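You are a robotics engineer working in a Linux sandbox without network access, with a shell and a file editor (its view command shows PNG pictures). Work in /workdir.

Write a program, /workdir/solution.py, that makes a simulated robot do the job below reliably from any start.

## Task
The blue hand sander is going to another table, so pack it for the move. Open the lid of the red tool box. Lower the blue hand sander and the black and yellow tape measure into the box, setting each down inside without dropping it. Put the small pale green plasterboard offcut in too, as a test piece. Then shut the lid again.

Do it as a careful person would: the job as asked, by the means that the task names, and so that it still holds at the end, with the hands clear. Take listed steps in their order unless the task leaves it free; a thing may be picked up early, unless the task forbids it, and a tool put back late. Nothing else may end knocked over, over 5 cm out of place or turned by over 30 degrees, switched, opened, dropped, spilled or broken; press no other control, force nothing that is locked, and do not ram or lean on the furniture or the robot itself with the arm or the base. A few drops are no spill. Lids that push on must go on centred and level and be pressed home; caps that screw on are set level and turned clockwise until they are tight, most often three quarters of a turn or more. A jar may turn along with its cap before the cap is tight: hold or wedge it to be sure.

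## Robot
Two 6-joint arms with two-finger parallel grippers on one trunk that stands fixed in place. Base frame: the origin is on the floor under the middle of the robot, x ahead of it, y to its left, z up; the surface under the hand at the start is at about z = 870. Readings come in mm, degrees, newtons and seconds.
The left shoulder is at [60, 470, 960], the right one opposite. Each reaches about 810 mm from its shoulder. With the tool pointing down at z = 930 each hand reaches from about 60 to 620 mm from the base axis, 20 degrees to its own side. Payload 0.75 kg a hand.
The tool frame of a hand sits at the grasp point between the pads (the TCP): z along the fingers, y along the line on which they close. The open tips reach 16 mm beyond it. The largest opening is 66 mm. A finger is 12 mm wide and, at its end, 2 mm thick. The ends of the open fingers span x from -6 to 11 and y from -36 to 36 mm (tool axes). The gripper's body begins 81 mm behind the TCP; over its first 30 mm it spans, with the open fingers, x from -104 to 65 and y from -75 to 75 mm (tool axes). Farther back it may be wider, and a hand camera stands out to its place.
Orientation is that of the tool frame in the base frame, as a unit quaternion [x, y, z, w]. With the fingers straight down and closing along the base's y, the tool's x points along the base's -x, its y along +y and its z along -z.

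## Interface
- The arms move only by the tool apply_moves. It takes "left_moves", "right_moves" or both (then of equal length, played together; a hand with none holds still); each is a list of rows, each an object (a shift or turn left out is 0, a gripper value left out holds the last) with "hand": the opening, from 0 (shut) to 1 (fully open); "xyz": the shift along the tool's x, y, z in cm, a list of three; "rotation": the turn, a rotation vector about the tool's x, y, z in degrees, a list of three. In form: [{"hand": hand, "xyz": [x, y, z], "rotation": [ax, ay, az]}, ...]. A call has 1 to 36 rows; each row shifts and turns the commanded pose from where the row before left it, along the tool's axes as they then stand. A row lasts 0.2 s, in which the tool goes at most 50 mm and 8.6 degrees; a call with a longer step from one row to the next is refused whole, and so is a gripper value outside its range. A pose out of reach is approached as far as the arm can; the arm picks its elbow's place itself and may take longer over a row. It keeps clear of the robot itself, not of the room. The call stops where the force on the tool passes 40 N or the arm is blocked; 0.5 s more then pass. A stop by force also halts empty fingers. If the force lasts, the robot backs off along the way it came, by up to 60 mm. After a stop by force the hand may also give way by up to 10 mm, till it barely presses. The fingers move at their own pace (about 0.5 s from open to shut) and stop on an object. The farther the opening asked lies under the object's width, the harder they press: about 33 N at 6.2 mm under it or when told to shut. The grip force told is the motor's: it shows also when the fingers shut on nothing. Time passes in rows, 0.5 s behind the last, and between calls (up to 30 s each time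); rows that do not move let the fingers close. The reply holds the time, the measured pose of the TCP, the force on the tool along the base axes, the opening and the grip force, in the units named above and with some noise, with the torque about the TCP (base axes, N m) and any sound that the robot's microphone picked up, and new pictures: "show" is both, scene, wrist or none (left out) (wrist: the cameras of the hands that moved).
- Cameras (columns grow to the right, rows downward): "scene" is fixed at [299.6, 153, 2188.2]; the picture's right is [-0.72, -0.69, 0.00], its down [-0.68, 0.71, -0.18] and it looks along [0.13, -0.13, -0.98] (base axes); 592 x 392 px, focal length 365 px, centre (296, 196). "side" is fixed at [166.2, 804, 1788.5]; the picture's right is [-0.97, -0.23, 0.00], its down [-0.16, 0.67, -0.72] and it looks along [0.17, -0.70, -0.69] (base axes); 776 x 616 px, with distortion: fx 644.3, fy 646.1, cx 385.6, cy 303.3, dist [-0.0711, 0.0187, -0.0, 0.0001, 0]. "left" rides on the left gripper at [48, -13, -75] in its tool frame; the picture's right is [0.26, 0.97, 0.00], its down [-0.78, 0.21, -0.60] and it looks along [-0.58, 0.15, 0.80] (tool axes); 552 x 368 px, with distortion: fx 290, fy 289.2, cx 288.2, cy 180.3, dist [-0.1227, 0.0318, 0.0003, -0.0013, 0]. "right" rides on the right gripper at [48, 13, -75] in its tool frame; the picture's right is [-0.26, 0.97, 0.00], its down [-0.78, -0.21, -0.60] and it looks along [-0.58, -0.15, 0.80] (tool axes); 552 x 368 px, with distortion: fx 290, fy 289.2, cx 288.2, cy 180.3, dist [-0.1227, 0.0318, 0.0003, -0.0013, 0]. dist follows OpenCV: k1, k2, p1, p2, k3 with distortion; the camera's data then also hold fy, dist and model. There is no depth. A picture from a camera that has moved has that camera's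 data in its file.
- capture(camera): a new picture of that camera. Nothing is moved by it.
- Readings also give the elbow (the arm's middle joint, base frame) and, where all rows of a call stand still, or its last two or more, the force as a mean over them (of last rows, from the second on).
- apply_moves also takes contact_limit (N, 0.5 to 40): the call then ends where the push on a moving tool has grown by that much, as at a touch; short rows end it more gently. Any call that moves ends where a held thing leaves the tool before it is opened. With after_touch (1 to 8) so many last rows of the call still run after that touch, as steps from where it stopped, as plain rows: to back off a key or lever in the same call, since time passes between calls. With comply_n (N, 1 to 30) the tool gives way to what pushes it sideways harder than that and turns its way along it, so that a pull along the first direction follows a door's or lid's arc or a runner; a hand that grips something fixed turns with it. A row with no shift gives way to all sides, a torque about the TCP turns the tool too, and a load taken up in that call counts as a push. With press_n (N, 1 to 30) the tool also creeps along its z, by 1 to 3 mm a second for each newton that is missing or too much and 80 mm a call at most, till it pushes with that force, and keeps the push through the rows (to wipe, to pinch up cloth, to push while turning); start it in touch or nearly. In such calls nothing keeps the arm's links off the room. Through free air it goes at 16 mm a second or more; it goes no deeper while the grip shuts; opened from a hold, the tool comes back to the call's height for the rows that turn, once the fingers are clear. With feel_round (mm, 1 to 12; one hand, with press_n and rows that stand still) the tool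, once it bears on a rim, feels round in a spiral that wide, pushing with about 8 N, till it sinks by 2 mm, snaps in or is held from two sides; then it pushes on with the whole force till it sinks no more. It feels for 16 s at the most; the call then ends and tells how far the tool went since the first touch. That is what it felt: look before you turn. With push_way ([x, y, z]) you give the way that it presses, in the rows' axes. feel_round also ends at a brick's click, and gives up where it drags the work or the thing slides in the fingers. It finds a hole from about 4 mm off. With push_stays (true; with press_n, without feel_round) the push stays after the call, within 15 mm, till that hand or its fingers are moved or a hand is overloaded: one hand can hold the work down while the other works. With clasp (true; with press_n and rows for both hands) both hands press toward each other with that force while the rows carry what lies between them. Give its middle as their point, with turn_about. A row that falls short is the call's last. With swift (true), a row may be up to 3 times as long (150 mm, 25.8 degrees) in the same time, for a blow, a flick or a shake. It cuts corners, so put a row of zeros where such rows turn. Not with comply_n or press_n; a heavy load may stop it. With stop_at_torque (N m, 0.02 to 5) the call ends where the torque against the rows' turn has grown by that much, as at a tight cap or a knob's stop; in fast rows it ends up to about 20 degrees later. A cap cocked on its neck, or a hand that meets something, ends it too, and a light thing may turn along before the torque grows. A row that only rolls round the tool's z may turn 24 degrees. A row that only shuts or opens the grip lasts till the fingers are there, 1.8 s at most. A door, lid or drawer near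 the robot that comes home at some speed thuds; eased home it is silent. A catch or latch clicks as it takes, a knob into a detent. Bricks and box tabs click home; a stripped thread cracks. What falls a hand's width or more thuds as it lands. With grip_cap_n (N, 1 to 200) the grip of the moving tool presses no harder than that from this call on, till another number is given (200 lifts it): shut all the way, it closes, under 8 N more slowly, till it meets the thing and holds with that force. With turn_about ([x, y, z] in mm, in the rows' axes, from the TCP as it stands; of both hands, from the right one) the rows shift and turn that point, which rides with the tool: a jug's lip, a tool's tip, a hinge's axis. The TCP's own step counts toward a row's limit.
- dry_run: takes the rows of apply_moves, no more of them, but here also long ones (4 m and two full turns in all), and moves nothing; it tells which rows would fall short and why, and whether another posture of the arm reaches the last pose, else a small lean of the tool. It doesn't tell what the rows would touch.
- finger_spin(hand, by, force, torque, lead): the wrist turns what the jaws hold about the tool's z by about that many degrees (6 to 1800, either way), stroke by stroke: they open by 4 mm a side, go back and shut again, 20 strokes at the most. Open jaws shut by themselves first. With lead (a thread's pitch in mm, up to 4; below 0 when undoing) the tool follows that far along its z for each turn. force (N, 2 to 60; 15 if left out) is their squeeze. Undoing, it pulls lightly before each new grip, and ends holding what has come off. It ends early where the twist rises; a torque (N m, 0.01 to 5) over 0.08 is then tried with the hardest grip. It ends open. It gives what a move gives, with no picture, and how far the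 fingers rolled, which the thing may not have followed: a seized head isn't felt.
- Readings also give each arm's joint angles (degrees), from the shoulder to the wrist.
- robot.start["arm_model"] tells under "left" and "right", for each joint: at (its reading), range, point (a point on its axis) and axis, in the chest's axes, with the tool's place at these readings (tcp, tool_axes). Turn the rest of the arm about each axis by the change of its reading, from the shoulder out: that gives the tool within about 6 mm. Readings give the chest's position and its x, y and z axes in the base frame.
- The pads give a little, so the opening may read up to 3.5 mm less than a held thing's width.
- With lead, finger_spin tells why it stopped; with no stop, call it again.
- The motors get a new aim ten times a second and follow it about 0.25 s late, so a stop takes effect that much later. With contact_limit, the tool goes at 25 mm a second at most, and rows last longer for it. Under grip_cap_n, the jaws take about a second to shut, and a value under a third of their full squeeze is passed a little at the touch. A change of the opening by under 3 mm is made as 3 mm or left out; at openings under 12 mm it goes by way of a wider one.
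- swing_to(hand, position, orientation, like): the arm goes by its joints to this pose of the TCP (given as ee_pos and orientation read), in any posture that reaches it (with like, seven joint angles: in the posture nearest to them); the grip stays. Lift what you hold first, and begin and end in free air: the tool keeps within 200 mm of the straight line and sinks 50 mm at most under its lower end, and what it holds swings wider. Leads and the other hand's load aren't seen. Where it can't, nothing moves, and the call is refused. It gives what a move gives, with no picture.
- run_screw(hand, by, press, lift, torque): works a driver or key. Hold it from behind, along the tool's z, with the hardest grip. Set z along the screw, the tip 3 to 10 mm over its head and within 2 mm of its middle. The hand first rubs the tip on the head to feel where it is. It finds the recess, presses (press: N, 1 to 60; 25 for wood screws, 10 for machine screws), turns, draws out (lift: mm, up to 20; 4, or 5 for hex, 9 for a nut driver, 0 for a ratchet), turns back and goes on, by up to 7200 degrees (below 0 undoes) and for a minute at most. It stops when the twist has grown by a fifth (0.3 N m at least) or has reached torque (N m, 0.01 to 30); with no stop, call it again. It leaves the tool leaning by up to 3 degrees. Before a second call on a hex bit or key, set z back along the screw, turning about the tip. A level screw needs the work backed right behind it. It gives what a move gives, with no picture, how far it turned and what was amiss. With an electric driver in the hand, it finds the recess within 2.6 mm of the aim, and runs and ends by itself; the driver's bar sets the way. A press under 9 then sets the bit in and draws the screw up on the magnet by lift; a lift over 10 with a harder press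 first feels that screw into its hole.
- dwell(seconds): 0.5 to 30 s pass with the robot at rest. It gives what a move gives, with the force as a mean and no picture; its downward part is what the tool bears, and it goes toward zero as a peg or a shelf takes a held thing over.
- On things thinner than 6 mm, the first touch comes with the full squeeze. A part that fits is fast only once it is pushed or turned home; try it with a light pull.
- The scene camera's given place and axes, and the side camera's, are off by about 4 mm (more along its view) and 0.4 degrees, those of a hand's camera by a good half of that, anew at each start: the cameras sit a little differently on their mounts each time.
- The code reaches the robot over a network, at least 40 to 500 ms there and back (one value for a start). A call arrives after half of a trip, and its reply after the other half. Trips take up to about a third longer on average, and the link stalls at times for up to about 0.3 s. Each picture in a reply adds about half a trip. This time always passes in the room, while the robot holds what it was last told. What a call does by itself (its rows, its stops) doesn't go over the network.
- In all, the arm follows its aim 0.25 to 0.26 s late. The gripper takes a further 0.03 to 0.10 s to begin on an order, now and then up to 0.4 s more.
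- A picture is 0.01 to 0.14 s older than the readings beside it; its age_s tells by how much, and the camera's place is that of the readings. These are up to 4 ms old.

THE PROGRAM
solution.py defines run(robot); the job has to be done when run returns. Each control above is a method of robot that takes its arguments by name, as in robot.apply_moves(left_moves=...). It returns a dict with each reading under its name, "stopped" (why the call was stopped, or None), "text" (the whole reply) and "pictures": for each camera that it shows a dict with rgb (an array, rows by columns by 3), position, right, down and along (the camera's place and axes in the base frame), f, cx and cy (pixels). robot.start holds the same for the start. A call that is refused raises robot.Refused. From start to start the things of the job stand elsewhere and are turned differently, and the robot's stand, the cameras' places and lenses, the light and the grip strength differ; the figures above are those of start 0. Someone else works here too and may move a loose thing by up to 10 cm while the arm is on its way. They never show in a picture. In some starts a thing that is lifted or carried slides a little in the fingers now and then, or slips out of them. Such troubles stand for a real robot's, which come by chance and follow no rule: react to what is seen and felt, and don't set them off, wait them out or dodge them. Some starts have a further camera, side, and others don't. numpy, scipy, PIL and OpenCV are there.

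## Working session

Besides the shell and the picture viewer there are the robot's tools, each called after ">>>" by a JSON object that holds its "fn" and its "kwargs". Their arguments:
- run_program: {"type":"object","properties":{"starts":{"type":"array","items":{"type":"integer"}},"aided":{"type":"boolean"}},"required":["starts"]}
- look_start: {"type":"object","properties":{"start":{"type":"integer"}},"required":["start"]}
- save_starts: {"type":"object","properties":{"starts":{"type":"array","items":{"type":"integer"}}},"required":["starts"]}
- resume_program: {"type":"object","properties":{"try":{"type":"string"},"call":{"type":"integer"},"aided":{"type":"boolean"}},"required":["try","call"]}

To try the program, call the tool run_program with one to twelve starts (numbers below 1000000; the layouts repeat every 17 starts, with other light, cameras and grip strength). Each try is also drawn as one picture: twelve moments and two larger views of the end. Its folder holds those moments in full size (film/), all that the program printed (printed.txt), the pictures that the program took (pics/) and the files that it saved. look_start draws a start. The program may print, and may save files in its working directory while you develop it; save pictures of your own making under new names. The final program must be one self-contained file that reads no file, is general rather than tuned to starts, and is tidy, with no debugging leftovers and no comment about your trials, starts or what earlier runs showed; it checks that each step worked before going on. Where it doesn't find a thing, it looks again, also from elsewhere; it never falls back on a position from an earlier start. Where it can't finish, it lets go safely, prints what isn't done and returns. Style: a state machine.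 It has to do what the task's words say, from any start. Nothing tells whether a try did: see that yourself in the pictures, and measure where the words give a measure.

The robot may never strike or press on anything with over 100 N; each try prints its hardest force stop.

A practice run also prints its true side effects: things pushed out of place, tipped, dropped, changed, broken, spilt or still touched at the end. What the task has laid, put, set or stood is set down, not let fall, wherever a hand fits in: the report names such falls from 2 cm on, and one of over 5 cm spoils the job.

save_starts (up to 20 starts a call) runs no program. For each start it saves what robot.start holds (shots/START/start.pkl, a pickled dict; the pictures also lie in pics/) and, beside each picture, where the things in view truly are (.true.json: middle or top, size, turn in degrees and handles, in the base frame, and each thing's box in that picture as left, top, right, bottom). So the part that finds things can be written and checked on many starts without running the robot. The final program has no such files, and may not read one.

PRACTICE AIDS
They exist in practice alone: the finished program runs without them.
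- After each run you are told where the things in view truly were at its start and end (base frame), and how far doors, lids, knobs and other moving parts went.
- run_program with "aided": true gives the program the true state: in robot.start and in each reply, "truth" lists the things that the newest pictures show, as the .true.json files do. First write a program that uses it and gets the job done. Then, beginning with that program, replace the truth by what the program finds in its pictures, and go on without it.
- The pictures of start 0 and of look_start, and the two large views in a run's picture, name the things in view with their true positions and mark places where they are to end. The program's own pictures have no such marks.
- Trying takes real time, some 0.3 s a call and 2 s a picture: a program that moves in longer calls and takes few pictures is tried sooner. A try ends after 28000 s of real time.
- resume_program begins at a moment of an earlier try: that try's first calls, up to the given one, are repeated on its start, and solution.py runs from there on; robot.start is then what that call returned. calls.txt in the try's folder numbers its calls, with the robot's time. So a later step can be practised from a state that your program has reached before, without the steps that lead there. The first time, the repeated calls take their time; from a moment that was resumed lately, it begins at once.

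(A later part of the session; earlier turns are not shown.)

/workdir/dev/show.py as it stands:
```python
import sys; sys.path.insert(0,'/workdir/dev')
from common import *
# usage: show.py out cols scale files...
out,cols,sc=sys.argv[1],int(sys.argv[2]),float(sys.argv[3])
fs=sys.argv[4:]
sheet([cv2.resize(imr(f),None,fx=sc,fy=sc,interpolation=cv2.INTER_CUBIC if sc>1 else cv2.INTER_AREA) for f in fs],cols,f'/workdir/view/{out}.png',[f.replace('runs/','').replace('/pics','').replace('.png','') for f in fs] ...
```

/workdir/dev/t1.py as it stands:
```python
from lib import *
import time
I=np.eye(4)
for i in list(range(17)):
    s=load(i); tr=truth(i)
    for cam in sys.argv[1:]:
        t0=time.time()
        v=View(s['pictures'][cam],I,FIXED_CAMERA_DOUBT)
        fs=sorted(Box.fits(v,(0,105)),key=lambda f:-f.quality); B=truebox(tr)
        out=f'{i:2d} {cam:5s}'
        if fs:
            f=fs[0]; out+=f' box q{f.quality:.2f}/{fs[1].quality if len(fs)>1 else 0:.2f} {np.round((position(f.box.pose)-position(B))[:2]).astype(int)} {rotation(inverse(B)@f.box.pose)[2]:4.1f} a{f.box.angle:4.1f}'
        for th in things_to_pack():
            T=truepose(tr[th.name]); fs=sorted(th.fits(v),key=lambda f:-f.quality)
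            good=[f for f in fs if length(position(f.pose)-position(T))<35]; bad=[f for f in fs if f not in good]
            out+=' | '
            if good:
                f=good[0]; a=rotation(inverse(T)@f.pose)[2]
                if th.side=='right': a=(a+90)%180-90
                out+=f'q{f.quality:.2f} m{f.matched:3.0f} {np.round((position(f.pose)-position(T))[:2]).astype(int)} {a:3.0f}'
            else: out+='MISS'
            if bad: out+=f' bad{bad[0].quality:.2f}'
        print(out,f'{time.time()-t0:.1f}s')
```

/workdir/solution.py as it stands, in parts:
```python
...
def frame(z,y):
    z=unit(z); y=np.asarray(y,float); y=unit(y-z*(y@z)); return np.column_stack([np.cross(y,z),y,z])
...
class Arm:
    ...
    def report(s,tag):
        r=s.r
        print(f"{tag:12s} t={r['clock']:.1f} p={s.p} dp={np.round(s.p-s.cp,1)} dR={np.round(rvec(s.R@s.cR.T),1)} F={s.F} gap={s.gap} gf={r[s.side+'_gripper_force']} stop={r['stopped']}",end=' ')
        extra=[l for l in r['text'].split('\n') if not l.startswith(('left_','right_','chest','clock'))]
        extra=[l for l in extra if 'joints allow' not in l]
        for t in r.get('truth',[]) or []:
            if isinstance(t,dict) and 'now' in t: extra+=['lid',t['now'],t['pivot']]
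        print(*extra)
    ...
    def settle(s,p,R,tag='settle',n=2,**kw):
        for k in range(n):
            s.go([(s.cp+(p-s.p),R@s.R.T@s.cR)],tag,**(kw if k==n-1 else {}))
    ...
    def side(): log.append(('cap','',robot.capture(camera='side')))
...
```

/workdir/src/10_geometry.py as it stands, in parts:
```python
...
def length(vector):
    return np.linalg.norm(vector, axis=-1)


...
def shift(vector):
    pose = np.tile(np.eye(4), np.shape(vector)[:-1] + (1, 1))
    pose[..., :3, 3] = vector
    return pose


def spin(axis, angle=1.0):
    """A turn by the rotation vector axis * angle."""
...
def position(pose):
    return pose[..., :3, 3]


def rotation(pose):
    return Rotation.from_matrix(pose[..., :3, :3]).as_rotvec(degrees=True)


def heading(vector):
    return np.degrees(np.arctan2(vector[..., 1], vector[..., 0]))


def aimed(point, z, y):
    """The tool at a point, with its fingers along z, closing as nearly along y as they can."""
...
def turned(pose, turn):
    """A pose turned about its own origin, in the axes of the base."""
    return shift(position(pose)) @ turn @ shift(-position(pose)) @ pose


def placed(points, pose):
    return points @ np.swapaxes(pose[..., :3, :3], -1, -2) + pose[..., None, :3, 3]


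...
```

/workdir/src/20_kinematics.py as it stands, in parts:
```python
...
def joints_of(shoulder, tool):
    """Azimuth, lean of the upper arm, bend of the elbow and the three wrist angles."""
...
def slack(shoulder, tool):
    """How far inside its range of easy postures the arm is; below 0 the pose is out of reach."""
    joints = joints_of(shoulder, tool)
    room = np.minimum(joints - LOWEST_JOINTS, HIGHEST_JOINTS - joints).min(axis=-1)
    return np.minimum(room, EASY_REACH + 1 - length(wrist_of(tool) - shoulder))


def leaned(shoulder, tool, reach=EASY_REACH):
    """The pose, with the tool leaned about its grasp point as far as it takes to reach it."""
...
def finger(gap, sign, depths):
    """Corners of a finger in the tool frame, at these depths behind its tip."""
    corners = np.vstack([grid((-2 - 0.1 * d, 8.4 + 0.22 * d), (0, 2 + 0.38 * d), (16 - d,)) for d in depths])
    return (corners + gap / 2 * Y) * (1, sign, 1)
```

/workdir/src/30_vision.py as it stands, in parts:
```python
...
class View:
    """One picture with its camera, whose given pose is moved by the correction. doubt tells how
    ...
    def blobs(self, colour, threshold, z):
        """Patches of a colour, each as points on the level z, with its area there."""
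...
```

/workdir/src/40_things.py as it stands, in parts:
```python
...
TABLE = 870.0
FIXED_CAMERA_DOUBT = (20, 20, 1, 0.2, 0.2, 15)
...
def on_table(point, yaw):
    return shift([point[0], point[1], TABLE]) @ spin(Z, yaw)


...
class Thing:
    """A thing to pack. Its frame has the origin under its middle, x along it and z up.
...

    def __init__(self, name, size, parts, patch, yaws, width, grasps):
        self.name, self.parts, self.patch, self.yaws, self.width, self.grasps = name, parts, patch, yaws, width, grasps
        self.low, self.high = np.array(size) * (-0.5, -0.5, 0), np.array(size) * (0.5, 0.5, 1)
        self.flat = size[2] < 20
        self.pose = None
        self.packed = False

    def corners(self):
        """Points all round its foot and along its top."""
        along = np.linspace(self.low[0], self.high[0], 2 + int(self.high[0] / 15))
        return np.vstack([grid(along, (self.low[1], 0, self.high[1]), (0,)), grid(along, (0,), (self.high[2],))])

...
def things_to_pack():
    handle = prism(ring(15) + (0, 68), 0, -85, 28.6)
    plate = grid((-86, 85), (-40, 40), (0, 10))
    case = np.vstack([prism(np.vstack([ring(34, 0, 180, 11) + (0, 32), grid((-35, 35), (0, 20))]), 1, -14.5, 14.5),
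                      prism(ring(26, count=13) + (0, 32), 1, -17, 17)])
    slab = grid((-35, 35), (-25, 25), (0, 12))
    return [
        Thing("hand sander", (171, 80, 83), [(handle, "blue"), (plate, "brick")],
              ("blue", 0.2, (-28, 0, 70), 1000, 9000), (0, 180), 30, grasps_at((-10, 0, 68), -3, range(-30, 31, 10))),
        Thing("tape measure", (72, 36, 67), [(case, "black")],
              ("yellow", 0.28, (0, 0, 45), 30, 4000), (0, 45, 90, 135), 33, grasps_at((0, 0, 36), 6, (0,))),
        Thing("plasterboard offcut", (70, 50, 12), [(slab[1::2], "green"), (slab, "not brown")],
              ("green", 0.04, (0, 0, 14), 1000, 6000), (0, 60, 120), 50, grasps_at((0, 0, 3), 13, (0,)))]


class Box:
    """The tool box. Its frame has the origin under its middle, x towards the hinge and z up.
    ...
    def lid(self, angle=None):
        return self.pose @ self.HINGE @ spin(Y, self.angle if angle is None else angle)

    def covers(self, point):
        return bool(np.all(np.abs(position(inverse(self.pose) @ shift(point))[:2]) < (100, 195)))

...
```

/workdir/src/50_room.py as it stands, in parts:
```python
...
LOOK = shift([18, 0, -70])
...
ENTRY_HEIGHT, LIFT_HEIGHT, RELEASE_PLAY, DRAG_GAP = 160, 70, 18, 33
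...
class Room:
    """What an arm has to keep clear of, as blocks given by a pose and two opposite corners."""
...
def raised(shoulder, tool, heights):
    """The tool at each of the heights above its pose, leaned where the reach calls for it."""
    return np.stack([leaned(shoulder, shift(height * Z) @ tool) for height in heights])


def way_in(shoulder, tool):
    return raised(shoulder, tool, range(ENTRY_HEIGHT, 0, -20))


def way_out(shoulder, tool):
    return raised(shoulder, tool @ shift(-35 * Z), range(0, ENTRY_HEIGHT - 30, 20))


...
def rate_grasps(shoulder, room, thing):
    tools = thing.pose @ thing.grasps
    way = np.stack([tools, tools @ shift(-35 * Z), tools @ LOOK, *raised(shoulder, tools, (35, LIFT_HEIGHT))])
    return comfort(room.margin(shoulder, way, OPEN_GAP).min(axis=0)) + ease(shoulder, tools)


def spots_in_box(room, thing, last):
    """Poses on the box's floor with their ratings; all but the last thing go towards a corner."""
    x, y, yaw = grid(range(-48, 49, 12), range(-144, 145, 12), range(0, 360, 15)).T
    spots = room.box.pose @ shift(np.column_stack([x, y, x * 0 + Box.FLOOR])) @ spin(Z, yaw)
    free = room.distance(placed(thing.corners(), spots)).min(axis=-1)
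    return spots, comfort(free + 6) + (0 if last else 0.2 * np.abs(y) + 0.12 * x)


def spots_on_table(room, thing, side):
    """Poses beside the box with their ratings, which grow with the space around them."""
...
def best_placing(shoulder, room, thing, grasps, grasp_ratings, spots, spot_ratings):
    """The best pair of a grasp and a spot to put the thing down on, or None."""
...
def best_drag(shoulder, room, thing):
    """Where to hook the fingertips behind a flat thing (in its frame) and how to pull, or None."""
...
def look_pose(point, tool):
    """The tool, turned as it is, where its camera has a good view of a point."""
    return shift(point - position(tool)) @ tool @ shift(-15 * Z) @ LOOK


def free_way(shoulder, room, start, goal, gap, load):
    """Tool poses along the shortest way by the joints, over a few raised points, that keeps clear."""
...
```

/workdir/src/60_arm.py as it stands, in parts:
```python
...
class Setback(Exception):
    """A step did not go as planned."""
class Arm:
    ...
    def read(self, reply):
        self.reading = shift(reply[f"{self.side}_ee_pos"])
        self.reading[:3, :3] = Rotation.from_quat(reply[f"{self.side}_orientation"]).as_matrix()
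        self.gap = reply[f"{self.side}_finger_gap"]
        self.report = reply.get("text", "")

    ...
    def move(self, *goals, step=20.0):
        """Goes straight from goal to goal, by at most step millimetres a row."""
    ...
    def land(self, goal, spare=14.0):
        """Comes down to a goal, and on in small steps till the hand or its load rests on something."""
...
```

```bash
cd /workdir; cat > src/70_job.py <<'E'
# ---------------------------------------------------------------------------- the job

HANDOVER_ANGLE, PINCH_ANGLE, NEARLY_OPEN = 21.0, 52.0, 101.0
LID_GAP, LID_PINCH = 50.0, 7.0
MOST_SETBACKS, MOST_STEPS = 12, 120


def handle_grips(sign):
    """Ways to hold the carrying handle from one side, in the lid's frame."""
    return np.array([turned(aimed((-107, 30 * sign, 81), (0, -sign * math.sin(tilt), -math.cos(tilt)), sign * X),
                            spin(Y, -roll)) for tilt in np.radians((30, 40, 50)) for roll in (8, 16, 24)])


def under_lid(box, sign, angle, drop=16.0):
    """A level hand astride the lid's side wall, with one finger this far under its front edge."""
    edge = position(box.lid(angle) @ shift([-211, 196 * sign, 0]))
    return shift(edge - position(box.pose)) @ box.pose @ aimed((25, 0, -drop), X, Y)


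def swung(box, pose, angle):
    """A pose that is carried along as the lid turns by the angle."""
    return box.lid(angle) @ inverse(box.lid(0)) @ pose


def angle_about_hinge(box, pose):
    x, _, z = position(inverse(box.lid(0)) @ pose)
    return math.degrees(math.atan2(z, -x))


def steps(start, end, step):
    return np.linspace(start, end, math.ceil(abs(end - start) / step) + 1)[1:]


class Job:
    """The state machine. Each state does one step, checks it and returns the next state."""

    def __init__(self, robot):
        self.robot = robot
        self.arms = [Arm(robot, side) for side in SHOULDERS]
        self.things = things_to_pack()
        self.box, self.clutter = None, []
        self.lifter = self.helper = self.handle_grip = None
        self.lid_holders = set()
        self.arm = self.thing = self.grasp = self.spot = self.pull = None
        self.into_box = self.holding = False

    def run(self):
        state, setbacks = self.survey, 0
        for _ in range(MOST_STEPS):
            try:
                state = state()
            except (Setback, self.robot.Refused) as setback:
                print(f"{state.__name__}: {setback}")
                state, setbacks = self.recover, setbacks + 1
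            if state is None:
                return
            if setbacks > MOST_SETBACKS:
                break
        self.give_up()

    # ------------------------------------------------------------------ looking

    def fixed_view(self, camera):
        return View(self.robot.capture(camera=camera)["pictures"][camera], np.eye(4), FIXED_CAMERA_DOUBT)

    def views(self):
        """Ever more views: the fixed cameras, and then the hands from above the table."""
        yield from (self.fixed_view(camera) for camera in ("scene", "side") if camera in self.robot.start["pictures"])
        for x, y in ((380, 400), (380, 180), (330, 580)):
            for arm in self.arms:
                if self.box or y > 300:
                    spot = shift([x, y * arm.sign, TABLE + 300]) @ spin(Y, 150)
                    self.travel(arm, leaned(arm.shoulder, spot))
                    yield arm.view()
            yield self.fixed_view("scene")

    def find_box(self, view):
        fits = [self.box.fit(view, 15, 6)] if self.box else []
        if not fits or fits[0].quality < 0.7:
            fits += Box.fits(view, (0, Box.OPEN))
        best = max(fits, key=lambda fit: fit.quality, default=None)
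        if best is None or best.quality < 0.45:
            return False
        self.box = Box(on_table(position(best.box.pose), heading(best.box.pose[:3, 0])), best.box.angle)
        return True

    def find_thing(self, thing, view):
        seeds = thing.seeds(view)
        best = max((thing.fit(view, seed, 25) for seed in seeds), key=lambda fit: fit.quality, default=None)
        if best and best.quality > 0.55 and not self.box.covers(position(best.pose)):
            thing.pose, thing.packed = on_table(position(best.pose), heading(best.pose[:3, 0])), False
            return True
        inside = [seed for seed in seeds if self.box.angle > 60 and self.box.covers(position(seed))]
        if inside and not thing.packed:
            thing.pose, thing.packed = best.pose if best.quality > 0.4 else inside[0], True
        return thing.packed

    def find_clutter(self, view):
        """Notes other large red things, which stand tall."""
        self.clutter = []
        for points, area in view.blobs("red", 0.5, TABLE + 100):
            middle, size, yaw = cv2.minAreaRect(points[:, :2].astype(np.float32))
            pose = on_table(middle, yaw)
            if area > 5000 and middle[1] < 0 and length(position(pose) - position(self.box.pose)) > 300:
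                self.clutter.append((pose, (-size[0] / 2, -size[1] / 2, 0), (size[0] / 2, size[1] / 2, 160)))

    def box_as_seen(self, arm):
        """The box, shifted so that the lid's handle is where this hand sees it."""
        view = arm.view()
        fit = max((Box(self.box.pose, self.box.angle + more).fit(view, 20, 3) for more in (-4, 0, 4)),
                  key=lambda fit: fit.matched)
        seen, expected = (position(box.lid(fit.box.angle) @ self.handle_grip) for box in (fit.box, self.box))
        if fit.quality < 0.35 or length(seen - expected) > 30:
            raise Setback("the lid is not where it was expected")
        return Box(shift(seen - expected) @ self.box.pose, fit.box.angle)

    def sight(self, arm, thing):
        """Corrects the thing's pose by the hand's camera; tells how far it was off."""
        view = arm.view()
        fit = max((thing.fit(view, thing.pose, distance) for distance in (8, 20)), key=lambda fit: fit.quality)
        if fit.quality < 0.5:
            raise Setback(f"the {thing.name} is not where it was expected")
        middle = shift(thing.high[2] * 0.7 * Z)
        pose = shift(position(fit.pose @ middle)) @ spin(Z, heading(fit.pose[:3, 0])) @ inverse(middle)
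        off = max(length(position(pose) - position(thing.pose)), length(rotation(inverse(pose) @ thing.pose)))
        thing.pose = pose
        return off

    # ------------------------------------------------------------------ planning

    def room(self, arm, without=None, angle=None):
        blocks = self.clutter + [(other.pose(), (-104, -75, -240), (65, 75, 16)) for other in self.arms if other is not arm]
        for thing in self.things:
            if thing is not without and thing.pose is not None:
                blocks += [(thing.pose, low, high) for low, high in thing.blocks]
        return Room(Box(self.box.pose, self.box.angle if angle is None else angle), blocks)

    def travel(self, arm, goal):
        """Takes the hand, with what it holds, to a pose by a free way."""
        loaded = self.holding and arm is self.arm
        load = placed(self.thing.corners(), inverse(self.grasp)) if loaded else None
        way = [goal]
        if self.box:
            way = free_way(arm.shoulder, self.room(arm, self.thing if loaded else None), arm.goal, goal, arm.gap, load)
        if way is None:
            raise Setback(f"the {arm.side} arm has no free way")
        arm.bias = np.zeros(6)
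        arm.move(*way, step=20 if loaded else 30)

    def park(self):
        for arm in self.arms:
            if length(position(arm.goal) - position(arm.home)) > 30:
                self.travel(arm, arm.home)

    def nearest_arm(self, thing):
        return min(self.arms, key=lambda arm: length(arm.shoulder - position(thing.pose)))

    def plan_placing(self, thing, into_box, grasp=None):
        """A grasp (if none is given) and a spot in the box or beside it, or None."""
        arm = self.nearest_arm(thing) if grasp is None else self.arm
        room, open_room = self.room(arm, thing), self.room(arm, thing, Box.OPEN)
        if into_box:
            room, spots = open_room, spots_in_box(open_room, thing, arm.sign)
        else:
            spots = spots_on_table(open_room, thing, arm.sign)
        grasps = (thing.grasps, rate_grasps(arm.shoulder, room, thing)) if grasp is None else (grasp[None], [0.0])
        return best_placing(arm.shoulder, room, thing, *grasps, *spots)

    def first_awkward(self, things):
        """Rehearses the packing; gives the first thing that can't go straight into the box."""
        poses = [thing.pose for thing in things]
        awkward = None
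        for thing in things:
            plan = self.plan_placing(thing, True)
            if plan is None:
                awkward = thing
                break
            thing.pose = plan[1]
        for thing, pose in zip(things, poses):
            thing.pose = pose
        return awkward

    def choose_move(self, thing, into_box):
        self.arm, self.thing, self.into_box, self.pull = self.nearest_arm(thing), thing, into_box, None
        self.grasp, self.spot = self.plan_placing(thing, into_box) or (None, None)
        if self.grasp is None and thing.flat and not into_box:
            self.grasp, self.pull = best_drag(self.arm.shoulder, self.room(self.arm, thing), thing) or (None, None)
        return self.grasp is not None

    def choose_lid_hands(self):
        def room_to_move(choice):
            arm, grip = choice
            return min(slack(arm.shoulder, self.box.lid(np.array([0, HANDOVER_ANGLE + 3])) @ grip).min(), 30) + (
                10 * (arm.side == "right"))

        choices = [(arm, grip) for arm in self.arms for grip in handle_grips(arm.sign)]
        self.lifter, self.handle_grip = max(choices, key=room_to_move)
        self.helper = next(arm for arm in self.arms if arm is not self.lifter)

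    # ------------------------------------------------------------------ states: finding out

    def survey(self):
        """Finds the box and the things."""
        self.park()
        box_found, missing = False, list(self.things)
        for view in self.views():
            if not box_found and self.find_box(view):
                box_found = True
                self.find_clutter(view)
            if box_found:
                missing = [thing for thing in missing if not self.find_thing(thing, view)]
                if not missing:
                    return self.decide if all(arm.calibrated for arm in self.arms) else self.calibrate
        raise Setback("not found: " + (", ".join(thing.name for thing in missing) if box_found else "the box"))

    def calibrate(self):
        """Each hand looks at the lid, to learn where it truly is."""
        for arm in self.arms:
            target = position(self.box.lid() @ shift([-107, 90 * arm.sign, 57]))
            tool = shift(target + 130 * Z) @ spin(Z, heading(target - arm.shoulder)) @ spin(Y, 170)
            self.travel(arm, leaned(arm.shoulder, tool @ shift(45 * X), EASY_REACH - 20))
            view, pose = arm.view(), arm.pose()
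            seeds = [pose @ spin(Z, twist) @ inverse(pose) @ self.box.pose for twist in (-8, 0, 8)]
            fit = max((Box(seed, self.box.angle).fit(view, 30, 0.01) for seed in seeds), key=lambda fit: fit.matched)
            true_pose = self.box.pose @ inverse(fit.box.pose) @ pose
            if fit.quality < 0.55 or length(position(true_pose) - position(pose)) > 35:
                raise Setback(f"the {arm.side} hand does not see the lid where it should be")
            arm.calibrate(true_pose)
            self.park()
        return self.decide

    def decide(self):
        """Chooses the next step of the job."""
        waiting = [thing for thing in self.things if not thing.packed]
        lid_open = self.box.angle > 85
        self.choose_lid_hands()
        if not waiting:
            return self.take_open_lid if lid_open else self.finish
        if lid_open and self.choose_move(waiting[0], True):
            return self.approach
        awkward = waiting[0] if lid_open else self.first_awkward(waiting)
        if awkward is None:
            return self.raise_lid
        neighbours = [thing for thing in waiting if self.nearest_arm(thing) is self.nearest_arm(awkward)]
        for thing in sorted(neighbours, key=lambda thing: thing is not awkward):
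            if self.choose_move(thing, False):
                return self.approach
        return self.take_open_lid if lid_open else self.raise_lid

    # ------------------------------------------------------------------ states: the lid

    def take_handle(self):
        arm = self.lifter
        self.travel(arm, self.box.lid() @ self.handle_grip @ shift([10, 0, -95]))
        box = self.box_as_seen(arm)
        grip = box.lid() @ self.handle_grip
        arm.move(grip @ shift(-45 * Z))
        arm.settle()
        arm.move(grip, step=10)
        arm.settle(4)
        arm.grip(0)
        if not 16 < arm.gap < 32:
            raise Setback("the hand missed the lid's handle")
        self.lid_holders.add(arm)
        return box

    def turn_by_handle(self, box, angle):
        """Turns the lid to an angle; gives the box with the angle that it has got to."""
        arm = self.lifter
        for _ in range(3):
            start, before = arm.goal, angle_about_hinge(box, arm.pose())
            arm.move(*swung(box, start, steps(0, angle - box.angle, 2)), step=8)
            box = Box(box.pose, box.angle + angle_about_hinge(box, arm.pose()) - before)
            if abs(box.angle - angle) < 2:
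                break
        if arm.gap < 14:
            raise Setback("the handle slipped out of the hand")
        return box

    def leave_handle(self):
        self.lifter.grip(OPEN_GAP)
        self.lid_holders.discard(self.lifter)
        self.lifter.move(self.lifter.goal @ shift(-70 * Z))
        self.travel(self.lifter, self.lifter.home)

    def leave_lid(self):
        self.lid_holders.discard(self.helper)
        self.helper.move(self.helper.goal @ shift(-85 * Z), step=12)

    def turn_by_side_wall(self, angle):
        """Pinches the lid's side wall and swings the lid to an angle, keeping the hand level."""
        arm, box = self.helper, self.box
        arm.grip(0, LID_PINCH)
        if not 1.5 < arm.gap < 12:
            raise Setback("the hand missed the lid's side wall")
        self.lid_holders.add(arm)
        pinch, level, start = arm.pose(), arm.goal, box.angle
        for _ in range(3):
            turns = steps(box.angle, angle, 3) - start
            ahead = position(arm.goal) - position(swung(box, pinch, box.angle - start))
            arm.move(*(shift(position(swung(box, pinch, turns)) + ahead - position(level)) @ level), step=11)
            box.angle = start + angle_about_hinge(box, arm.pose()) - angle_about_hinge(box, pinch)
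            if abs(box.angle - angle) < 2.5:
                break
        if arm.gap < 1.5:
            raise Setback("the lid slipped out of the hand")
        arm.grip(LID_GAP)

    def raise_lid(self):
        """One hand raises the lid a little by its handle; the other waits in front of it."""
        self.helper.grip(LID_GAP)
        self.travel(self.helper, under_lid(self.box, self.helper.sign, HANDOVER_ANGLE, 38) @ shift(-85 * Z))
        self.box.angle = self.turn_by_handle(self.take_handle(), HANDOVER_ANGLE).angle
        if self.box.angle < HANDOVER_ANGLE - 4:
            raise Setback("the lid did not come up")
        return self.prop_lid

    def prop_lid(self):
        """The other hand puts a finger under the lid's corner and takes its weight."""
        arm, box = self.helper, self.box
        inside = under_lid(box, arm.sign, box.angle, 38)
        arm.move(inside @ shift(-60 * Z))
        arm.settle()
        self.lid_holders.add(arm)
        arm.move(inside, step=10)
        arm.move(under_lid(box, arm.sign, box.angle), step=6)
        arm.settle(5)
        self.leave_handle()
        if not self.find_box(self.fixed_view("scene")) or self.box.angle < 10:
            raise Setback("the lid does not rest on the finger")
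        return self.swing_open

    def swing_open(self):
        arm = self.helper
        arm.move(*(under_lid(self.box, arm.sign, angle) for angle in steps(HANDOVER_ANGLE, PINCH_ANGLE, 3)), step=12)
        arm.settle(4)
        self.box.angle = PINCH_ANGLE
        self.turn_by_side_wall(NEARLY_OPEN)
        self.box.angle = Box.OPEN
        self.leave_lid()
        arm.grip(OPEN_GAP)
        return self.survey

    def take_open_lid(self):
        """One hand swings the lid most of the way down, and lets it rest on a finger."""
        arm, box = self.helper, self.box
        box.angle = Box.OPEN
        wall = position(box.lid() @ shift([-178, 196 * arm.sign, 10]))
        pinch = shift(wall - position(box.pose)) @ box.pose @ aimed((0, 0, 0), X, Y)
        arm.grip(LID_GAP)
        self.travel(arm, pinch @ shift(-100 * Z))
        arm.move(pinch @ shift(-50 * Z))
        arm.settle()
        arm.move(pinch, step=10)
        arm.settle(4)
        self.turn_by_side_wall(PINCH_ANGLE - 4)
        arm.move(*(under_lid(box, arm.sign, angle) for angle in steps(box.angle, HANDOVER_ANGLE, 3)), step=10)
        arm.settle(4)
        box.angle = HANDOVER_ANGLE
        return self.ease_shut

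    def ease_shut(self):
        """The other hand takes the lid by its handle and eases it home."""
        arm, box = self.lifter, self.take_handle()
        self.helper.move(under_lid(self.box, self.helper.sign, box.angle, 36), step=8)
        self.leave_lid()
        box = self.turn_by_handle(box, 4)
        for _ in range(8):
            before = angle_about_hinge(box, arm.pose())
            arm.move(swung(box, arm.goal, -1.5))
            moved = before - angle_about_hinge(box, arm.pose())
            box.angle -= moved
            if "click" in arm.report or (moved < 0.4 and box.angle < 2):
                break
        self.box.angle = 0
        self.leave_handle()
        self.helper.grip(OPEN_GAP)
        return self.survey

    # ------------------------------------------------------------------ states: the things

    def approach(self):
        """Brings the open hand over the thing, and looks till it is sure of the thing's place."""
        arm, thing = self.arm, self.thing
        for _ in range(4):
            tool = thing.pose @ self.grasp
            self.travel(arm, tool @ LOOK if self.pull is None else look_pose(position(thing.pose), tool))
            off = self.sight(arm, thing)
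            if off < 8:
                return self.pick if self.pull is None else self.drag
            if off > 15 and not self.choose_move(thing, self.into_box):
                break
        raise Setback(f"the hand can't get at the {thing.name}")

    def pick(self):
        arm, thing = self.arm, self.thing
        arm.move(thing.pose @ self.grasp @ shift([8, 0, -42]))
        arm.settle()
        if self.sight(arm, thing) > 12:
            raise Setback(f"the {thing.name} has moved")
        tool = thing.pose @ self.grasp
        arm.move(tool @ shift(-35 * Z))
        arm.settle(2)
        if thing.flat:
            if arm.land(tool, 18) > 8:
                raise Setback(f"a finger came down on the {thing.name}")
            arm.move(shift(4 * Z) @ arm.goal)
        else:
            arm.move(tool, step=8)
            arm.settle(4)
        arm.grip(0)
        if abs(arm.gap - thing.width + 1.5) > 6:
            raise Setback(f"the hand missed the {thing.name}")
        self.holding = True
        arm.move(*raised(arm.shoulder, arm.goal, range(10, LIFT_HEIGHT + 1, 10)), step=10)
        return self.carry

    def check_hold(self):
        if self.arm.gap < self.thing.width - 10:
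            raise Setback(f"the {self.thing.name} slipped out of the hand")

    def carry(self):
        arm = self.arm
        self.check_hold()
        self.find_box(self.fixed_view("scene"))
        plan = self.plan_placing(self.thing, self.into_box, self.grasp)
        self.spot = plan[1] if plan else self.spot
        way = way_in(arm.shoulder, self.spot @ self.grasp)
        self.travel(arm, way[0 if self.into_box else -3])
        self.check_hold()
        return self.set_down

    def set_down(self):
        arm, thing = self.arm, self.thing
        tool = self.spot @ self.grasp
        way = way_in(arm.shoulder, tool)
        for part in (way[:2], way[2:4], way[4:-1]) if self.into_box else (way[-2:-1],):
            arm.move(*part, step=10)
            if arm.lag() > 10:
                raise Setback(f"something is in the way of the {thing.name}")
            arm.settle(3, (1, 1, 0))
        if arm.land(tool) > 22:
            raise Setback(f"something is in the way of the {thing.name}")
        self.check_hold()
        arm.grip(thing.width + RELEASE_PLAY)
        self.holding, thing.pose, thing.packed = False, self.spot, self.into_box
        arm.move(*way_out(arm.shoulder, tool)[:None if self.into_box else 3], step=12)
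        arm.grip(OPEN_GAP)
        return self.survey

    def drag(self):
        """Draws a flat thing that lies too far off for a grasp nearer with the fingertips."""
        arm, tool = self.arm, self.thing.pose @ self.grasp
        arm.grip(DRAG_GAP)
        arm.move(*raised(arm.shoulder, tool, (40,)))
        arm.settle()
        arm.land(tool)
        arm.move(shift(5 * Z) @ arm.goal)
        arm.move(shift(self.pull) @ arm.goal, step=7)
        arm.move(*raised(arm.shoulder, shift(-0.1 * self.pull) @ arm.goal, (30, 60)))
        arm.grip(OPEN_GAP)
        return self.survey

    # ------------------------------------------------------------------ states: the end

    def recover(self):
        raise SystemExit

    def finish(self):
        if self.box.angle > 5:
            raise Setback("the lid is not shut")
        print("done: the sander, the tape measure and the offcut are in the box, and its lid is shut")

    def give_up(self):
        pass


def run(robot):
    Job(robot).run()
E
python3 - <<'E'
s=open('/workdir/src/40_things.py').read()
s=s.replace('''        self.low, self.high = np.array(size) * (-0.5, -0.5, 0), np.array(size) * (0.5, 0.5, 1)
        self.flat = size[2] < 20
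''','''        self.blocks = blocks
        self.low, self.high = np.min(blocks, axis=(0, 1)), np.max(blocks, axis=(0, 1))
        self.flat = self.high[2] < 20
''').replace('def __init__(self, name, size, parts','def __init__(self, name, blocks, parts')
s=s.replace('Thing("hand sander", (171, 80, 83), ','Thing("hand sander", [((-86, -40, 0), (86, 40, 11)), ((-86, -15, 0), (58, 15, 83))],\n              ')
s=s.replace('Thing("tape measure", (72, 36, 67), ','Thing("tape measure", [((-36, -17, 0), (36, 17, 45)), ((-26, -17, 0), (26, 17, 67))],\n              ')
s=s.replace('Thing("plasterboard offcut", (70, 50, 12), ','Thing("plasterboard offcut", [((-35, -25, 0), (35, 25, 12))],\n              ')
open('/workdir/src/40_things.py','w').write(s)
s=open('/workdir/src/50_room.py').read()
s=s.replace("def spots_in_box(room, thing, last):","def spots_in_box(room, thing, side):").replace("(0 if last else 0.2 * np.abs(y) + 0.12 * x)","(0 if thing.flat else 0.2 * np.abs(y) + 0.12 * x)")
open('/workdir/src/50_room.py','w').write(s)
E
cat > dev/trace.py <<'E'


# ==== DEV ONLY ====
import pickle, traceback, functools
np.set_printoptions(suppress=True,linewidth=200,precision=1)
_LOG=[]; _STATE={'n':0}
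class _Robot:
    def __init__(s,r): s._r=r; s.start=r.start; s.Refused=r.Refused
    def __getattr__(s,n):
        f=getattr(s._r,n)
        def g(**k):
            r=f(**k); _STATE['n']+=1; _STATE['t']=r.get('clock',_STATE.get('t',0)); _STATE['last']=r
            _LOG.append((n,k,r)); return r
        return g
def _wrap(cls,name,after):
    f=getattr(cls,name)
    @functools.wraps(f)
    def g(s,*a,**k):
        try: r=f(s,*a,**k)
        except BaseException as e:
            after(s,e,*a,**k); raise
        after(s,r,*a,**k); return r
    setattr(cls,name,g)
def _sent(a,r,rows,**k):
    rep=_STATE['last']; import sys
    fr=sys._getframe(2); names=[]
    while fr and len(names)<3:
        if fr.f_code.co_name not in('g','move','send'): names.append(fr.f_code.co_name)
        fr=fr.f_back
    heard=[l for l in a.report.split('\n') if l.startswith('heard')]
    print(f"   #{_STATE['n']} t{_STATE['t']:.0f} {a.side[0]} {'<'.join(n for n in names[:2] if n!='run')} n{len(rows)} p{position(a.pose()).round()} e{position(a.pose())-position(a.goal)} r{length(rotation(a.goal@inverse(a.pose()))):.1f} lag{a.lag():.1f} g{a.gap} F{np.round(rep[a.side+'_wrist_force']).astype(int)}",*heard)
_wrap(Arm,'send',_sent)
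_wrap(Arm,'calibrate',lambda a,r,T: print('  calibrated',a.side,a.shoulder-SHOULDERS[a.side],a.joint_errors))
def _p(T): return f"{position(T).round()} {heading(T[:3,0]):.1f}"
_wrap(Job,'find_box',lambda j,r,v: print(f"  #{_STATE['n']} box",r,j.box and _p(j.box.pose),j.box and round(j.box.angle,1)))
_wrap(Job,'find_thing',lambda j,r,t,v: print('  ',t.name,r,t.pose is not None and _p(t.pose),t.packed))
_wrap(Job,'sight',lambda j,r,a,t: print(f"  #{_STATE['n']} sight",r,_p(t.pose),_STATE.get('q')))
_wrap(Job,'box_as_seen',lambda j,r,a: print(f"  #{_STATE['n']} seen",r if isinstance(r,BaseException) else (_p(r.pose),round(r.angle,1)),_STATE.get('q')))
_wrap(Fit,'__init__',lambda f,r,*a: _STATE.__setitem__('q',f'q{f.quality:.2f}'))
def _mv(j,r,t,ib):
    if r is not True: print('  no move for',t.name,ib); return
    T=t.pose@j.grasp
    print('  move',t.name,ib,'tilt',round(float(np.degrees(np.arccos(np.clip(-T[2,2],-1,1))))),'joints',joints_of(j.arm.shoulder,T).round(),'pull' if j.pull is not None else 'spot',j.pull if j.pull is not None else _p((inverse(j.box.pose) if ib else np.eye(4))@j.spot))
_wrap(Job,'choose_move',_mv)
def _announce(name):
    f=getattr(Job,name)
    @functools.wraps(f)
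    def g(s):
        print(f"== {name} #{_STATE['n']}"); _LOG.append(('state',name,None))
        if name in _HOOKS: _HOOKS[name](s)
        return f(s)
    setattr(Job,name,g)
_HOOKS={}
for _n in 'survey calibrate decide raise_lid prop_lid swing_open take_open_lid ease_shut approach pick carry set_down drag recover finish give_up'.split(): _announce(_n)
def run(robot):
    try: Job(_Robot(robot)).run()
    except SystemExit: print('EXIT')
    except Exception: traceback.print_exc(file=__import__('sys').stdout)
    finally: pickle.dump((robot.start,_LOG),open('log.pkl','wb'))
E
cat > dev/build.sh <<'E'
#!/bin/sh
# build.sh [final | extra files]
cd /workdir
if [ "$1" = final ]; then cat src/*.py > solution.py; else cat src/*.py dev/trace.py "$@" > solution.py; fi
python3 -m py_compile solution.py && rm -rf __pycache__
E
chmod +x dev/build.sh
cat > dev/x1.py <<'E'
def _explore(j):
    if j.box.angle<85: return
    for arm in j.arms:
        for l,h,yaw in ((120,150,90),(60,130,45)):
            T=j.box.pose@shift([-10,arm.sign*l,Box.RIM+h-60])@spin(Z,-arm.sign*yaw)@spin(Y,170)
            j.travel(arm,leaned(arm.shoulder,T)); arm.view()
        T=j.box.pose@shift([0,arm.sign*60,Box.FLOOR+16])@spin(Z,-arm.sign*70)@spin(Y,165)
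        w=way_in(arm.shoulder,T); j.travel(arm,w[0]); arm.settle(); arm.move(*w[:-1],step=10); arm.view()
        print('floor',arm.land(T,25)); j.fixed_view('side'); arm.view()
        arm.move(*w[::-1]); j.park()
    for t in j.things: t.packed=True
    j.find_thing=lambda t,v: True
_HOOKS['decide']=_explore
Job.first_awkward=lambda s,t: None
E
dev/build.sh dev/x1.py
```

```text
(no output)
```

>>> {"fn": "run_program", "kwargs": {"starts": [0]}}

```text
start 0: the program ran to its end; ended at 5 s after 3 calls; force stops 0; side effects: none; picture: runs/007_start0/film.png
truly, at the start (base frame, mm): fitter's tool box lid middle [464.0, -23.0, 1037.0], turned to -0.0 degrees (shut 0.0, open 105.0); hand sander middle [462.0, 330.0, 911.0], turned -107.0 degrees; fitter's tool box middle [465.0, -23.0, 931.0], turned -109.0 degrees; tape measure middle [443.0, -432.0, 903.0], turned -113.0 degrees; plasterboard offcut middle [655.0, -442.0, 880.0], turned -29.0 degrees; steel pipe middle [577.0, 522.0, 902.0], turned -90.0 degrees
truly, at the end (base frame, mm): fitter's tool box lid middle [464.0, -23.0, 1037.0], turned to -0.0 degrees (shut 0.0, open 105.0); hand sander middle [462.0, 330.0, 911.0], turned -107.0 degrees; fitter's tool box middle [465.0, -23.0, 931.0], turned -109.0 degrees; tape measure middle [443.0, -432.0, 903.0], turned -113.0 degrees; plasterboard offcut middle [655.0, -442.0, 880.0], turned -29.0 degrees
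truly, parts that move: fitter's tool box lid turns from 0 (shut) to 105 (open) degrees: -0 at the start, -0 to -0 on the way, -0 at the end
== survey #0
  #1 box True [465. -29. 870.] -18.7 0.7
   hand sander True [462. 323. 870.] -106.4 False
   tape measure True [ 443. -440.  870.] 63.9 False
   plasterboard offcut True [ 659. -450.  870.] -28.1 False
== calibrate #1
   #2 t5 l travel<calibrate n17 p[ 462.   88. 1171.] e[-0.2  0.9 -3.3] r0.9 lag-3.3 g66.0 F[-13  14 -11]
Traceback (most recent call last):
  File "solution.py", line 1278, in run
    try: Job(_Robot(robot)).run()
         ~~~~~~~~~~~~~~~~~~~~~~^^
  File "solution.py", line 794, in run
    state = state()
  File "solution.py", line 1273, in g
    return f(s)
  File "solution.py", line 967, in calibrate
    fit = max((Box(seed, self.box.angle).fit(view, 30, 0.01) for seed in seeds), key=lambda fit: fit.matched)
  File "solution.py", line 967, in <genexpr>
    fit = max((Box(seed, self.box.angle).fit(view, 30, 0.01) for seed in seeds), key=lambda fit: fit.matched)
               ~~~~~~~~~~~~~~~~~~~~~~~~~~~~~^^^^^^^^^^^^^^^^
  File "solution.py", line 450, in fit
    fit = Fit(view, model, np.zeros(7), view.doubt + (angle_doubt,), view.reach(middle, distance), 5)
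  File "solution.py", line 1241, in g
    try: r=f(s,*a,**k)
           ~^^^^^^^^^^
  File "solution.py", line 307, in __init__
    found = [view.edges(points, colour, reach, spacing) for points, colour in model(self.x)]
                                                                              ~~~~~^^^^^^^^
  File "solution.py", line 447, in model
    + [(placed(self.BODY, box.pose), "black")] * (self.angle > 60))
      ~~~~~~~~~~~~~~~~~~~~~~~~~~~~~~~~~~~~~~~~~^~~~~~~~~~~~~~~~~~~
TypeError: can't multiply sequence by non-int of type 'numpy.bool'
```

```bash
cd /workdir; python3 - <<'E'
s=open('/workdir/src/40_things.py').read()
s=s.replace('''+ [(placed(self.BODY, box.pose), "black")] * (self.angle > 60))''','''+ ([(placed(self.BODY, box.pose), "black")] if self.angle > 60 else []))''')
open('/workdir/src/40_things.py','w').write(s)
E
dev/build.sh dev/x1.py; wc -l src/* solution.py
```

```text
   101 src/10_geometry.py
    58 src/20_kinematics.py
   170 src/30_vision.py
   137 src/40_things.py
   181 src/50_room.py
    96 src/60_arm.py
   479 src/70_job.py
  1295 solution.py
  2517 total
```

>>> {"fn": "run_program", "kwargs": {"starts": [0], "aided": true}}

```text
start 0: the program ran to its end; ended at 37 s after 12 calls; force stops 0; side effects: none; picture: runs/008_start0/film.png
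truly, at the start (base frame, mm): fitter's tool box lid middle [464.0, -23.0, 1037.0], turned to -0.0 degrees (shut 0.0, open 105.0); hand sander middle [462.0, 330.0, 911.0], turned -107.0 degrees; fitter's tool box middle [465.0, -23.0, 931.0], turned -109.0 degrees; tape measure middle [443.0, -432.0, 903.0], turned -113.0 degrees; plasterboard offcut middle [655.0, -442.0, 880.0], turned -29.0 degrees; steel pipe middle [577.0, 522.0, 902.0], turned -90.0 degrees
truly, at the end (base frame, mm): fitter's tool box lid middle [464.0, -23.0, 1037.0], turned to -0.0 degrees (shut 0.0, open 105.0); hand sander middle [462.0, 330.0, 911.0], turned -107.0 degrees; fitter's tool box middle [465.0, -23.0, 931.0], turned -109.0 degrees; tape measure middle [443.0, -432.0, 903.0], turned -113.0 degrees; plasterboard offcut middle [655.0, -442.0, 880.0], turned -29.0 degrees; steel pipe middle [577.0, 522.0, 902.0], turned -90.0 degrees; plaster crumb middle [720.0, 333.0, 878.0], turned 10.0 degrees
truly, parts that move: fitter's tool box lid turns from 0 (shut) to 105 (open) degrees: -0 at the start, -0 to -0 on the way, -0 at the end
== survey #0
  #1 box True [465. -29. 870.] -18.7 0.7
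   hand sander True [462. 323. 870.] -106.4 False
   tape measure True [ 443. -440.  870.] 63.9 False
   plasterboard offcut True [ 659. -450.  870.] -28.1 False
== calibrate #1
   #2 t4 l travel<calibrate n17 p[ 462.   88. 1171.] e[-0.4  1.1 -3.4] r1.4 lag-3.4 g66.0 F[-13  14 -10]
  calibrated left [ -9.4 -16.4   0.7] [0.  0.  0.  2.8 0.1 1.8]
   #4 t9 l travel<park n18 p[ 306.  468. 1154.] e[ 5.4 -1.3 -3.7] r0.5 lag-3.7 g66.0 F[12  0  9]
   #5 t13 r travel<calibrate n17 p[ 401. -147. 1172.] e[-3.4 -2.6 -2. ] r1.2 lag-2.0 g66.0 F[-14 -14 -13]
  calibrated right [-22.1   4.4  -1.1] [ 0.  -0.   0.  -3.2 -2.3 -0.8]
   #7 t18 r travel<park n17 p[ 307. -468. 1154.] e[ 6.9  2.2 -4.6] r0.2 lag-4.6 g66.0 F[14  0  9]
== decide #7
== raise_lid #7
   #8 t19 l grip<raise_lid n2 p[ 303.  469. 1154.] e[ 2.6 -0.7 -3.9] r0.5 lag-3.9 g49.9 F[6 0 4]
   #9 t27 l travel<raise_lid n36 p[ 394.  396. 1098.] e[  8.1 191.2  66.4] r47.9 lag62.1 g49.9 F[0 0 6]
   #10 t31 l travel<raise_lid n17 p[ 384.  208. 1032.] e[-2.   3.   0.2] r0.8 lag0.2 g49.9 F[-9  7  1]
   #11 t36 r travel<take_handle n21 p[ 417. -131. 1132.] e[-0.4 -3.1  4.3] r0.8 lag4.1 g66.0 F[2 0 7]
  #12 seen the lid is not where it was expected q0.33
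raise_lid: the lid is not where it was expected
== recover #12
EXIT
```

```bash
cd /workdir; python3 - <<'E'
s=open('/workdir/dev/trace.py').read()
s=s.replace('''_wrap(Fit,'__init__',lambda f,r,*a: _STATE.__setitem__('q',f'q{f.quality:.2f}'))''','''_VIEWS={}
def _fitted(f,r,view,model,*a):
    import sys
    key=getattr(sys._getframe(2).f_locals.get('self'),'name','box')
    d=_VIEWS.setdefault(id(view),(_STATE['n'],view,{}))[2]
    if key not in d or f.matched>d[key].matched: d[key]=f
    _STATE['q']=f'q{d[key].quality:.2f} m{d[key].matched:.0f} x{d[key].x}'
_wrap(Fit,'__init__',_fitted)
def _dump():
    for n,view,d in _VIEWS.values():
        im=view.rgb.astype(np.uint8); im[view.hidden>0]//=2
        for f in d.values():
            if f.quality>0:
                for (u,v),s,m in zip(*f.marks): cv2.circle(im,(int(round(u)),int(round(v))),1 if view.hidden.any() else 0,(0,255,0) if s>.5 and abs(m)<1.3 else (255,0,255),-1)
        cv2.imwrite(f'fit{n:03d}.png',im[:,:,::-1])''')
s=s.replace("finally: pickle.dump","finally: _dump(); pickle.dump")
s=s.replace("j.box and round(j.box.angle,1)))","j.box and round(j.box.angle,1),_STATE.get('q')))")
s=s.replace("a.joint_errors))","a.joint_errors,_STATE.get('q')))")
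open('/workdir/dev/trace.py','w').write(s)
E
python3 dev/show.py a 3 1 runs/008_start0/pics/0{03,06,12}*.png
```

```text
[ WARN:0@0.019] global loadsave.cpp:275 findDecoder imread_('runs/008_start0/pics/006*.png'): can't open/read file: check file path/integrity
Traceback (most recent call last):
  File "/workdir/dev/show.py", line 6, in <module>
    sheet([cv2.resize(imr(f),None,fx=sc,fy=sc,interpolation=cv2.INTER_CUBIC if sc>1 else cv2.INTER_AREA) for f in fs],cols,f'/workdir/view/{out}.png',[f.replace('runs/','').replace('/pics','').replace('.png','') for f in fs])
                      ~~~^^^
  File "/workdir/dev/common.py", line 20, in imr
    def imr(p): return cv2.imread(p)[:,:,::-1]
                       ~~~~~~~~~~~~~^^^^^^^^^^
TypeError: 'NoneType' object is not subscriptable
```

View /workdir/view/a.png

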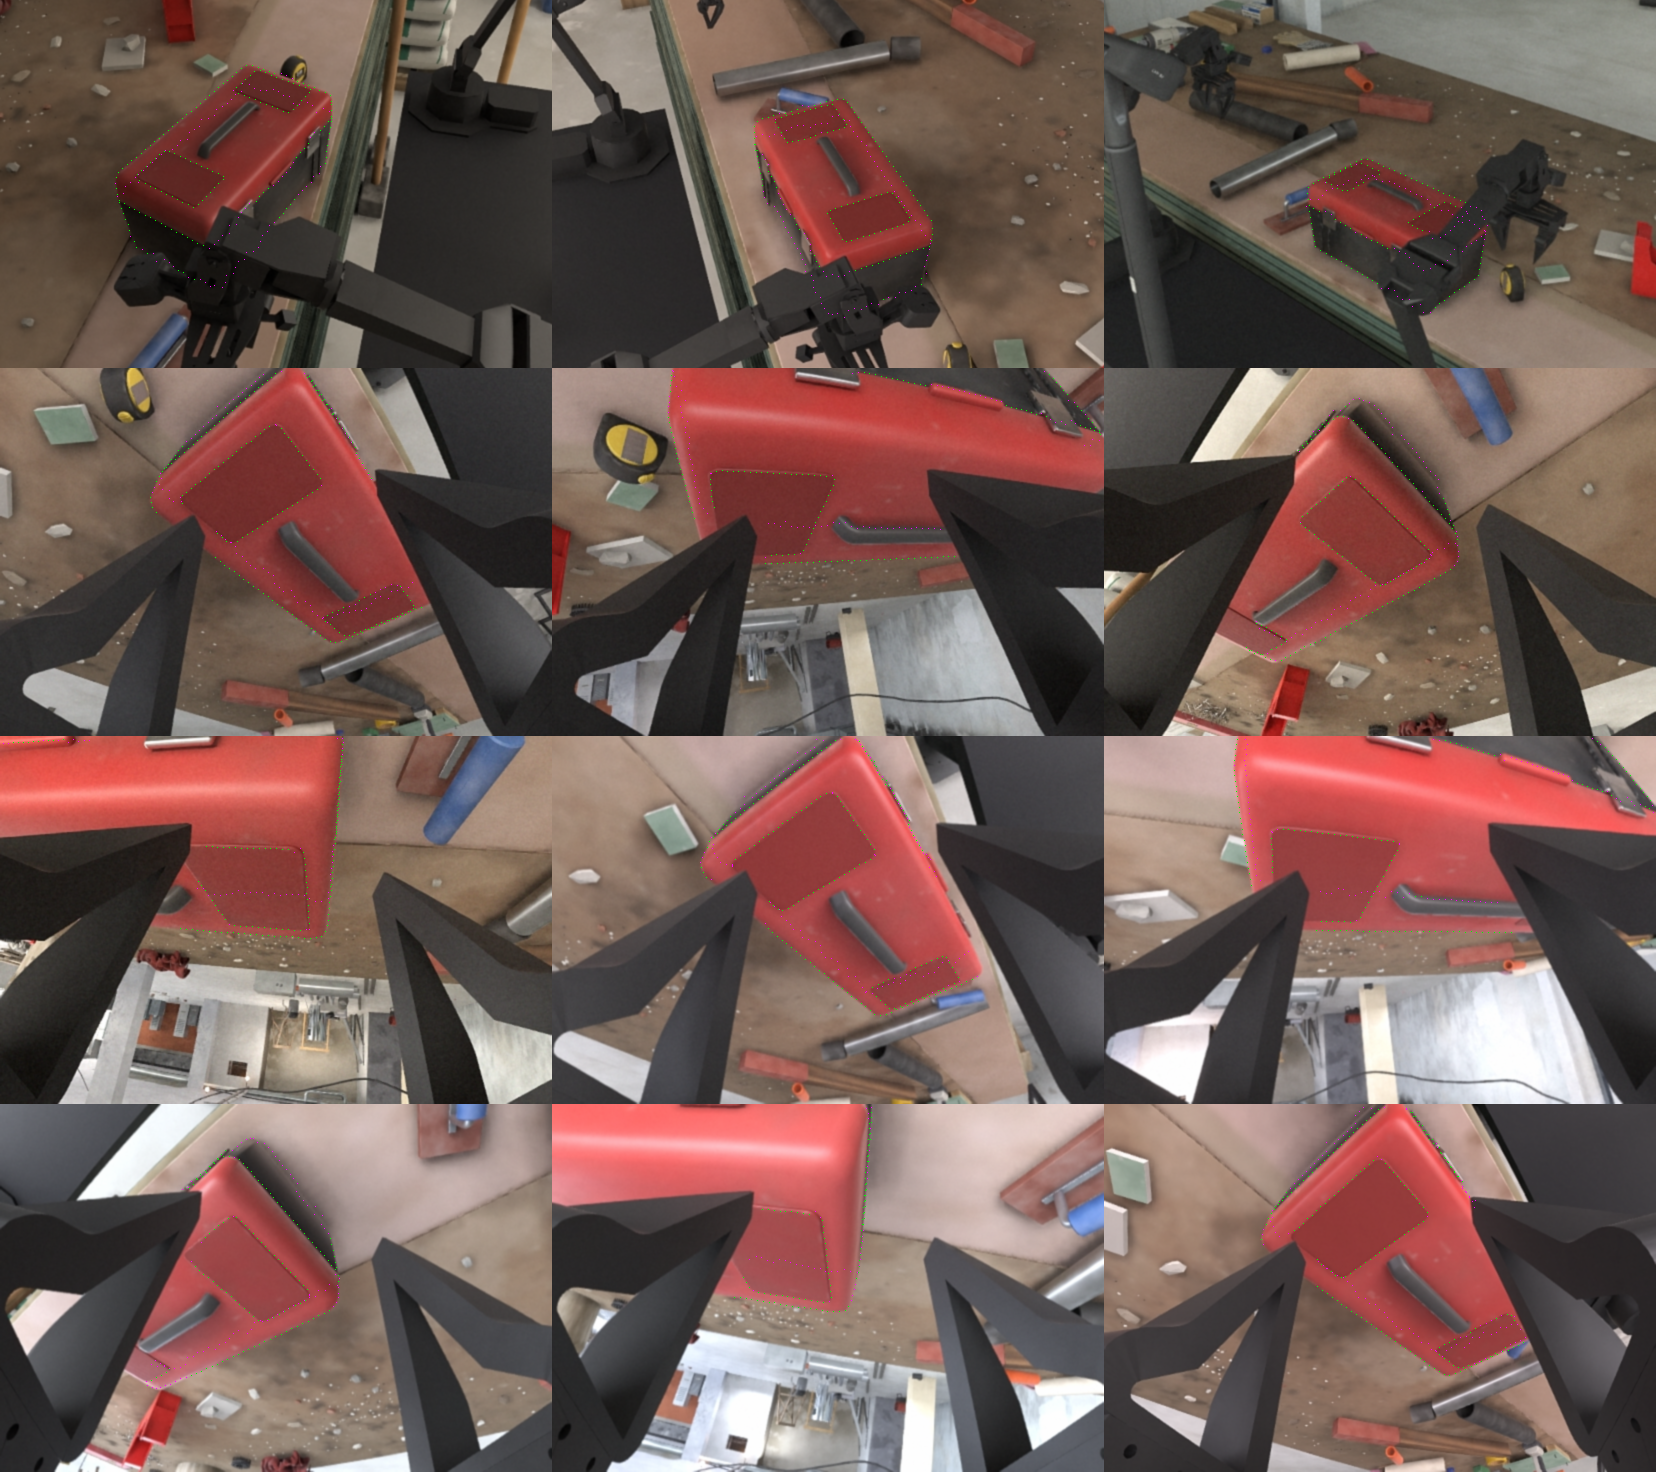

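```bash
cd /workdir; ls runs/008_start0/pics/*.png; python3 dev/show.py b 3 1 $(ls runs/008_start0/pics/*{left,right}.png | grep -v 000_)
```

```text
runs/008_start0/pics/000_left.png
runs/008_start0/pics/000_right.png
runs/008_start0/pics/000_scene.png
runs/008_start0/pics/000_side.png
runs/008_start0/pics/001_scene.png
runs/008_start0/pics/003_left.png
runs/008_start0/pics/007_right.png
runs/008_start0/pics/016_right.png
```

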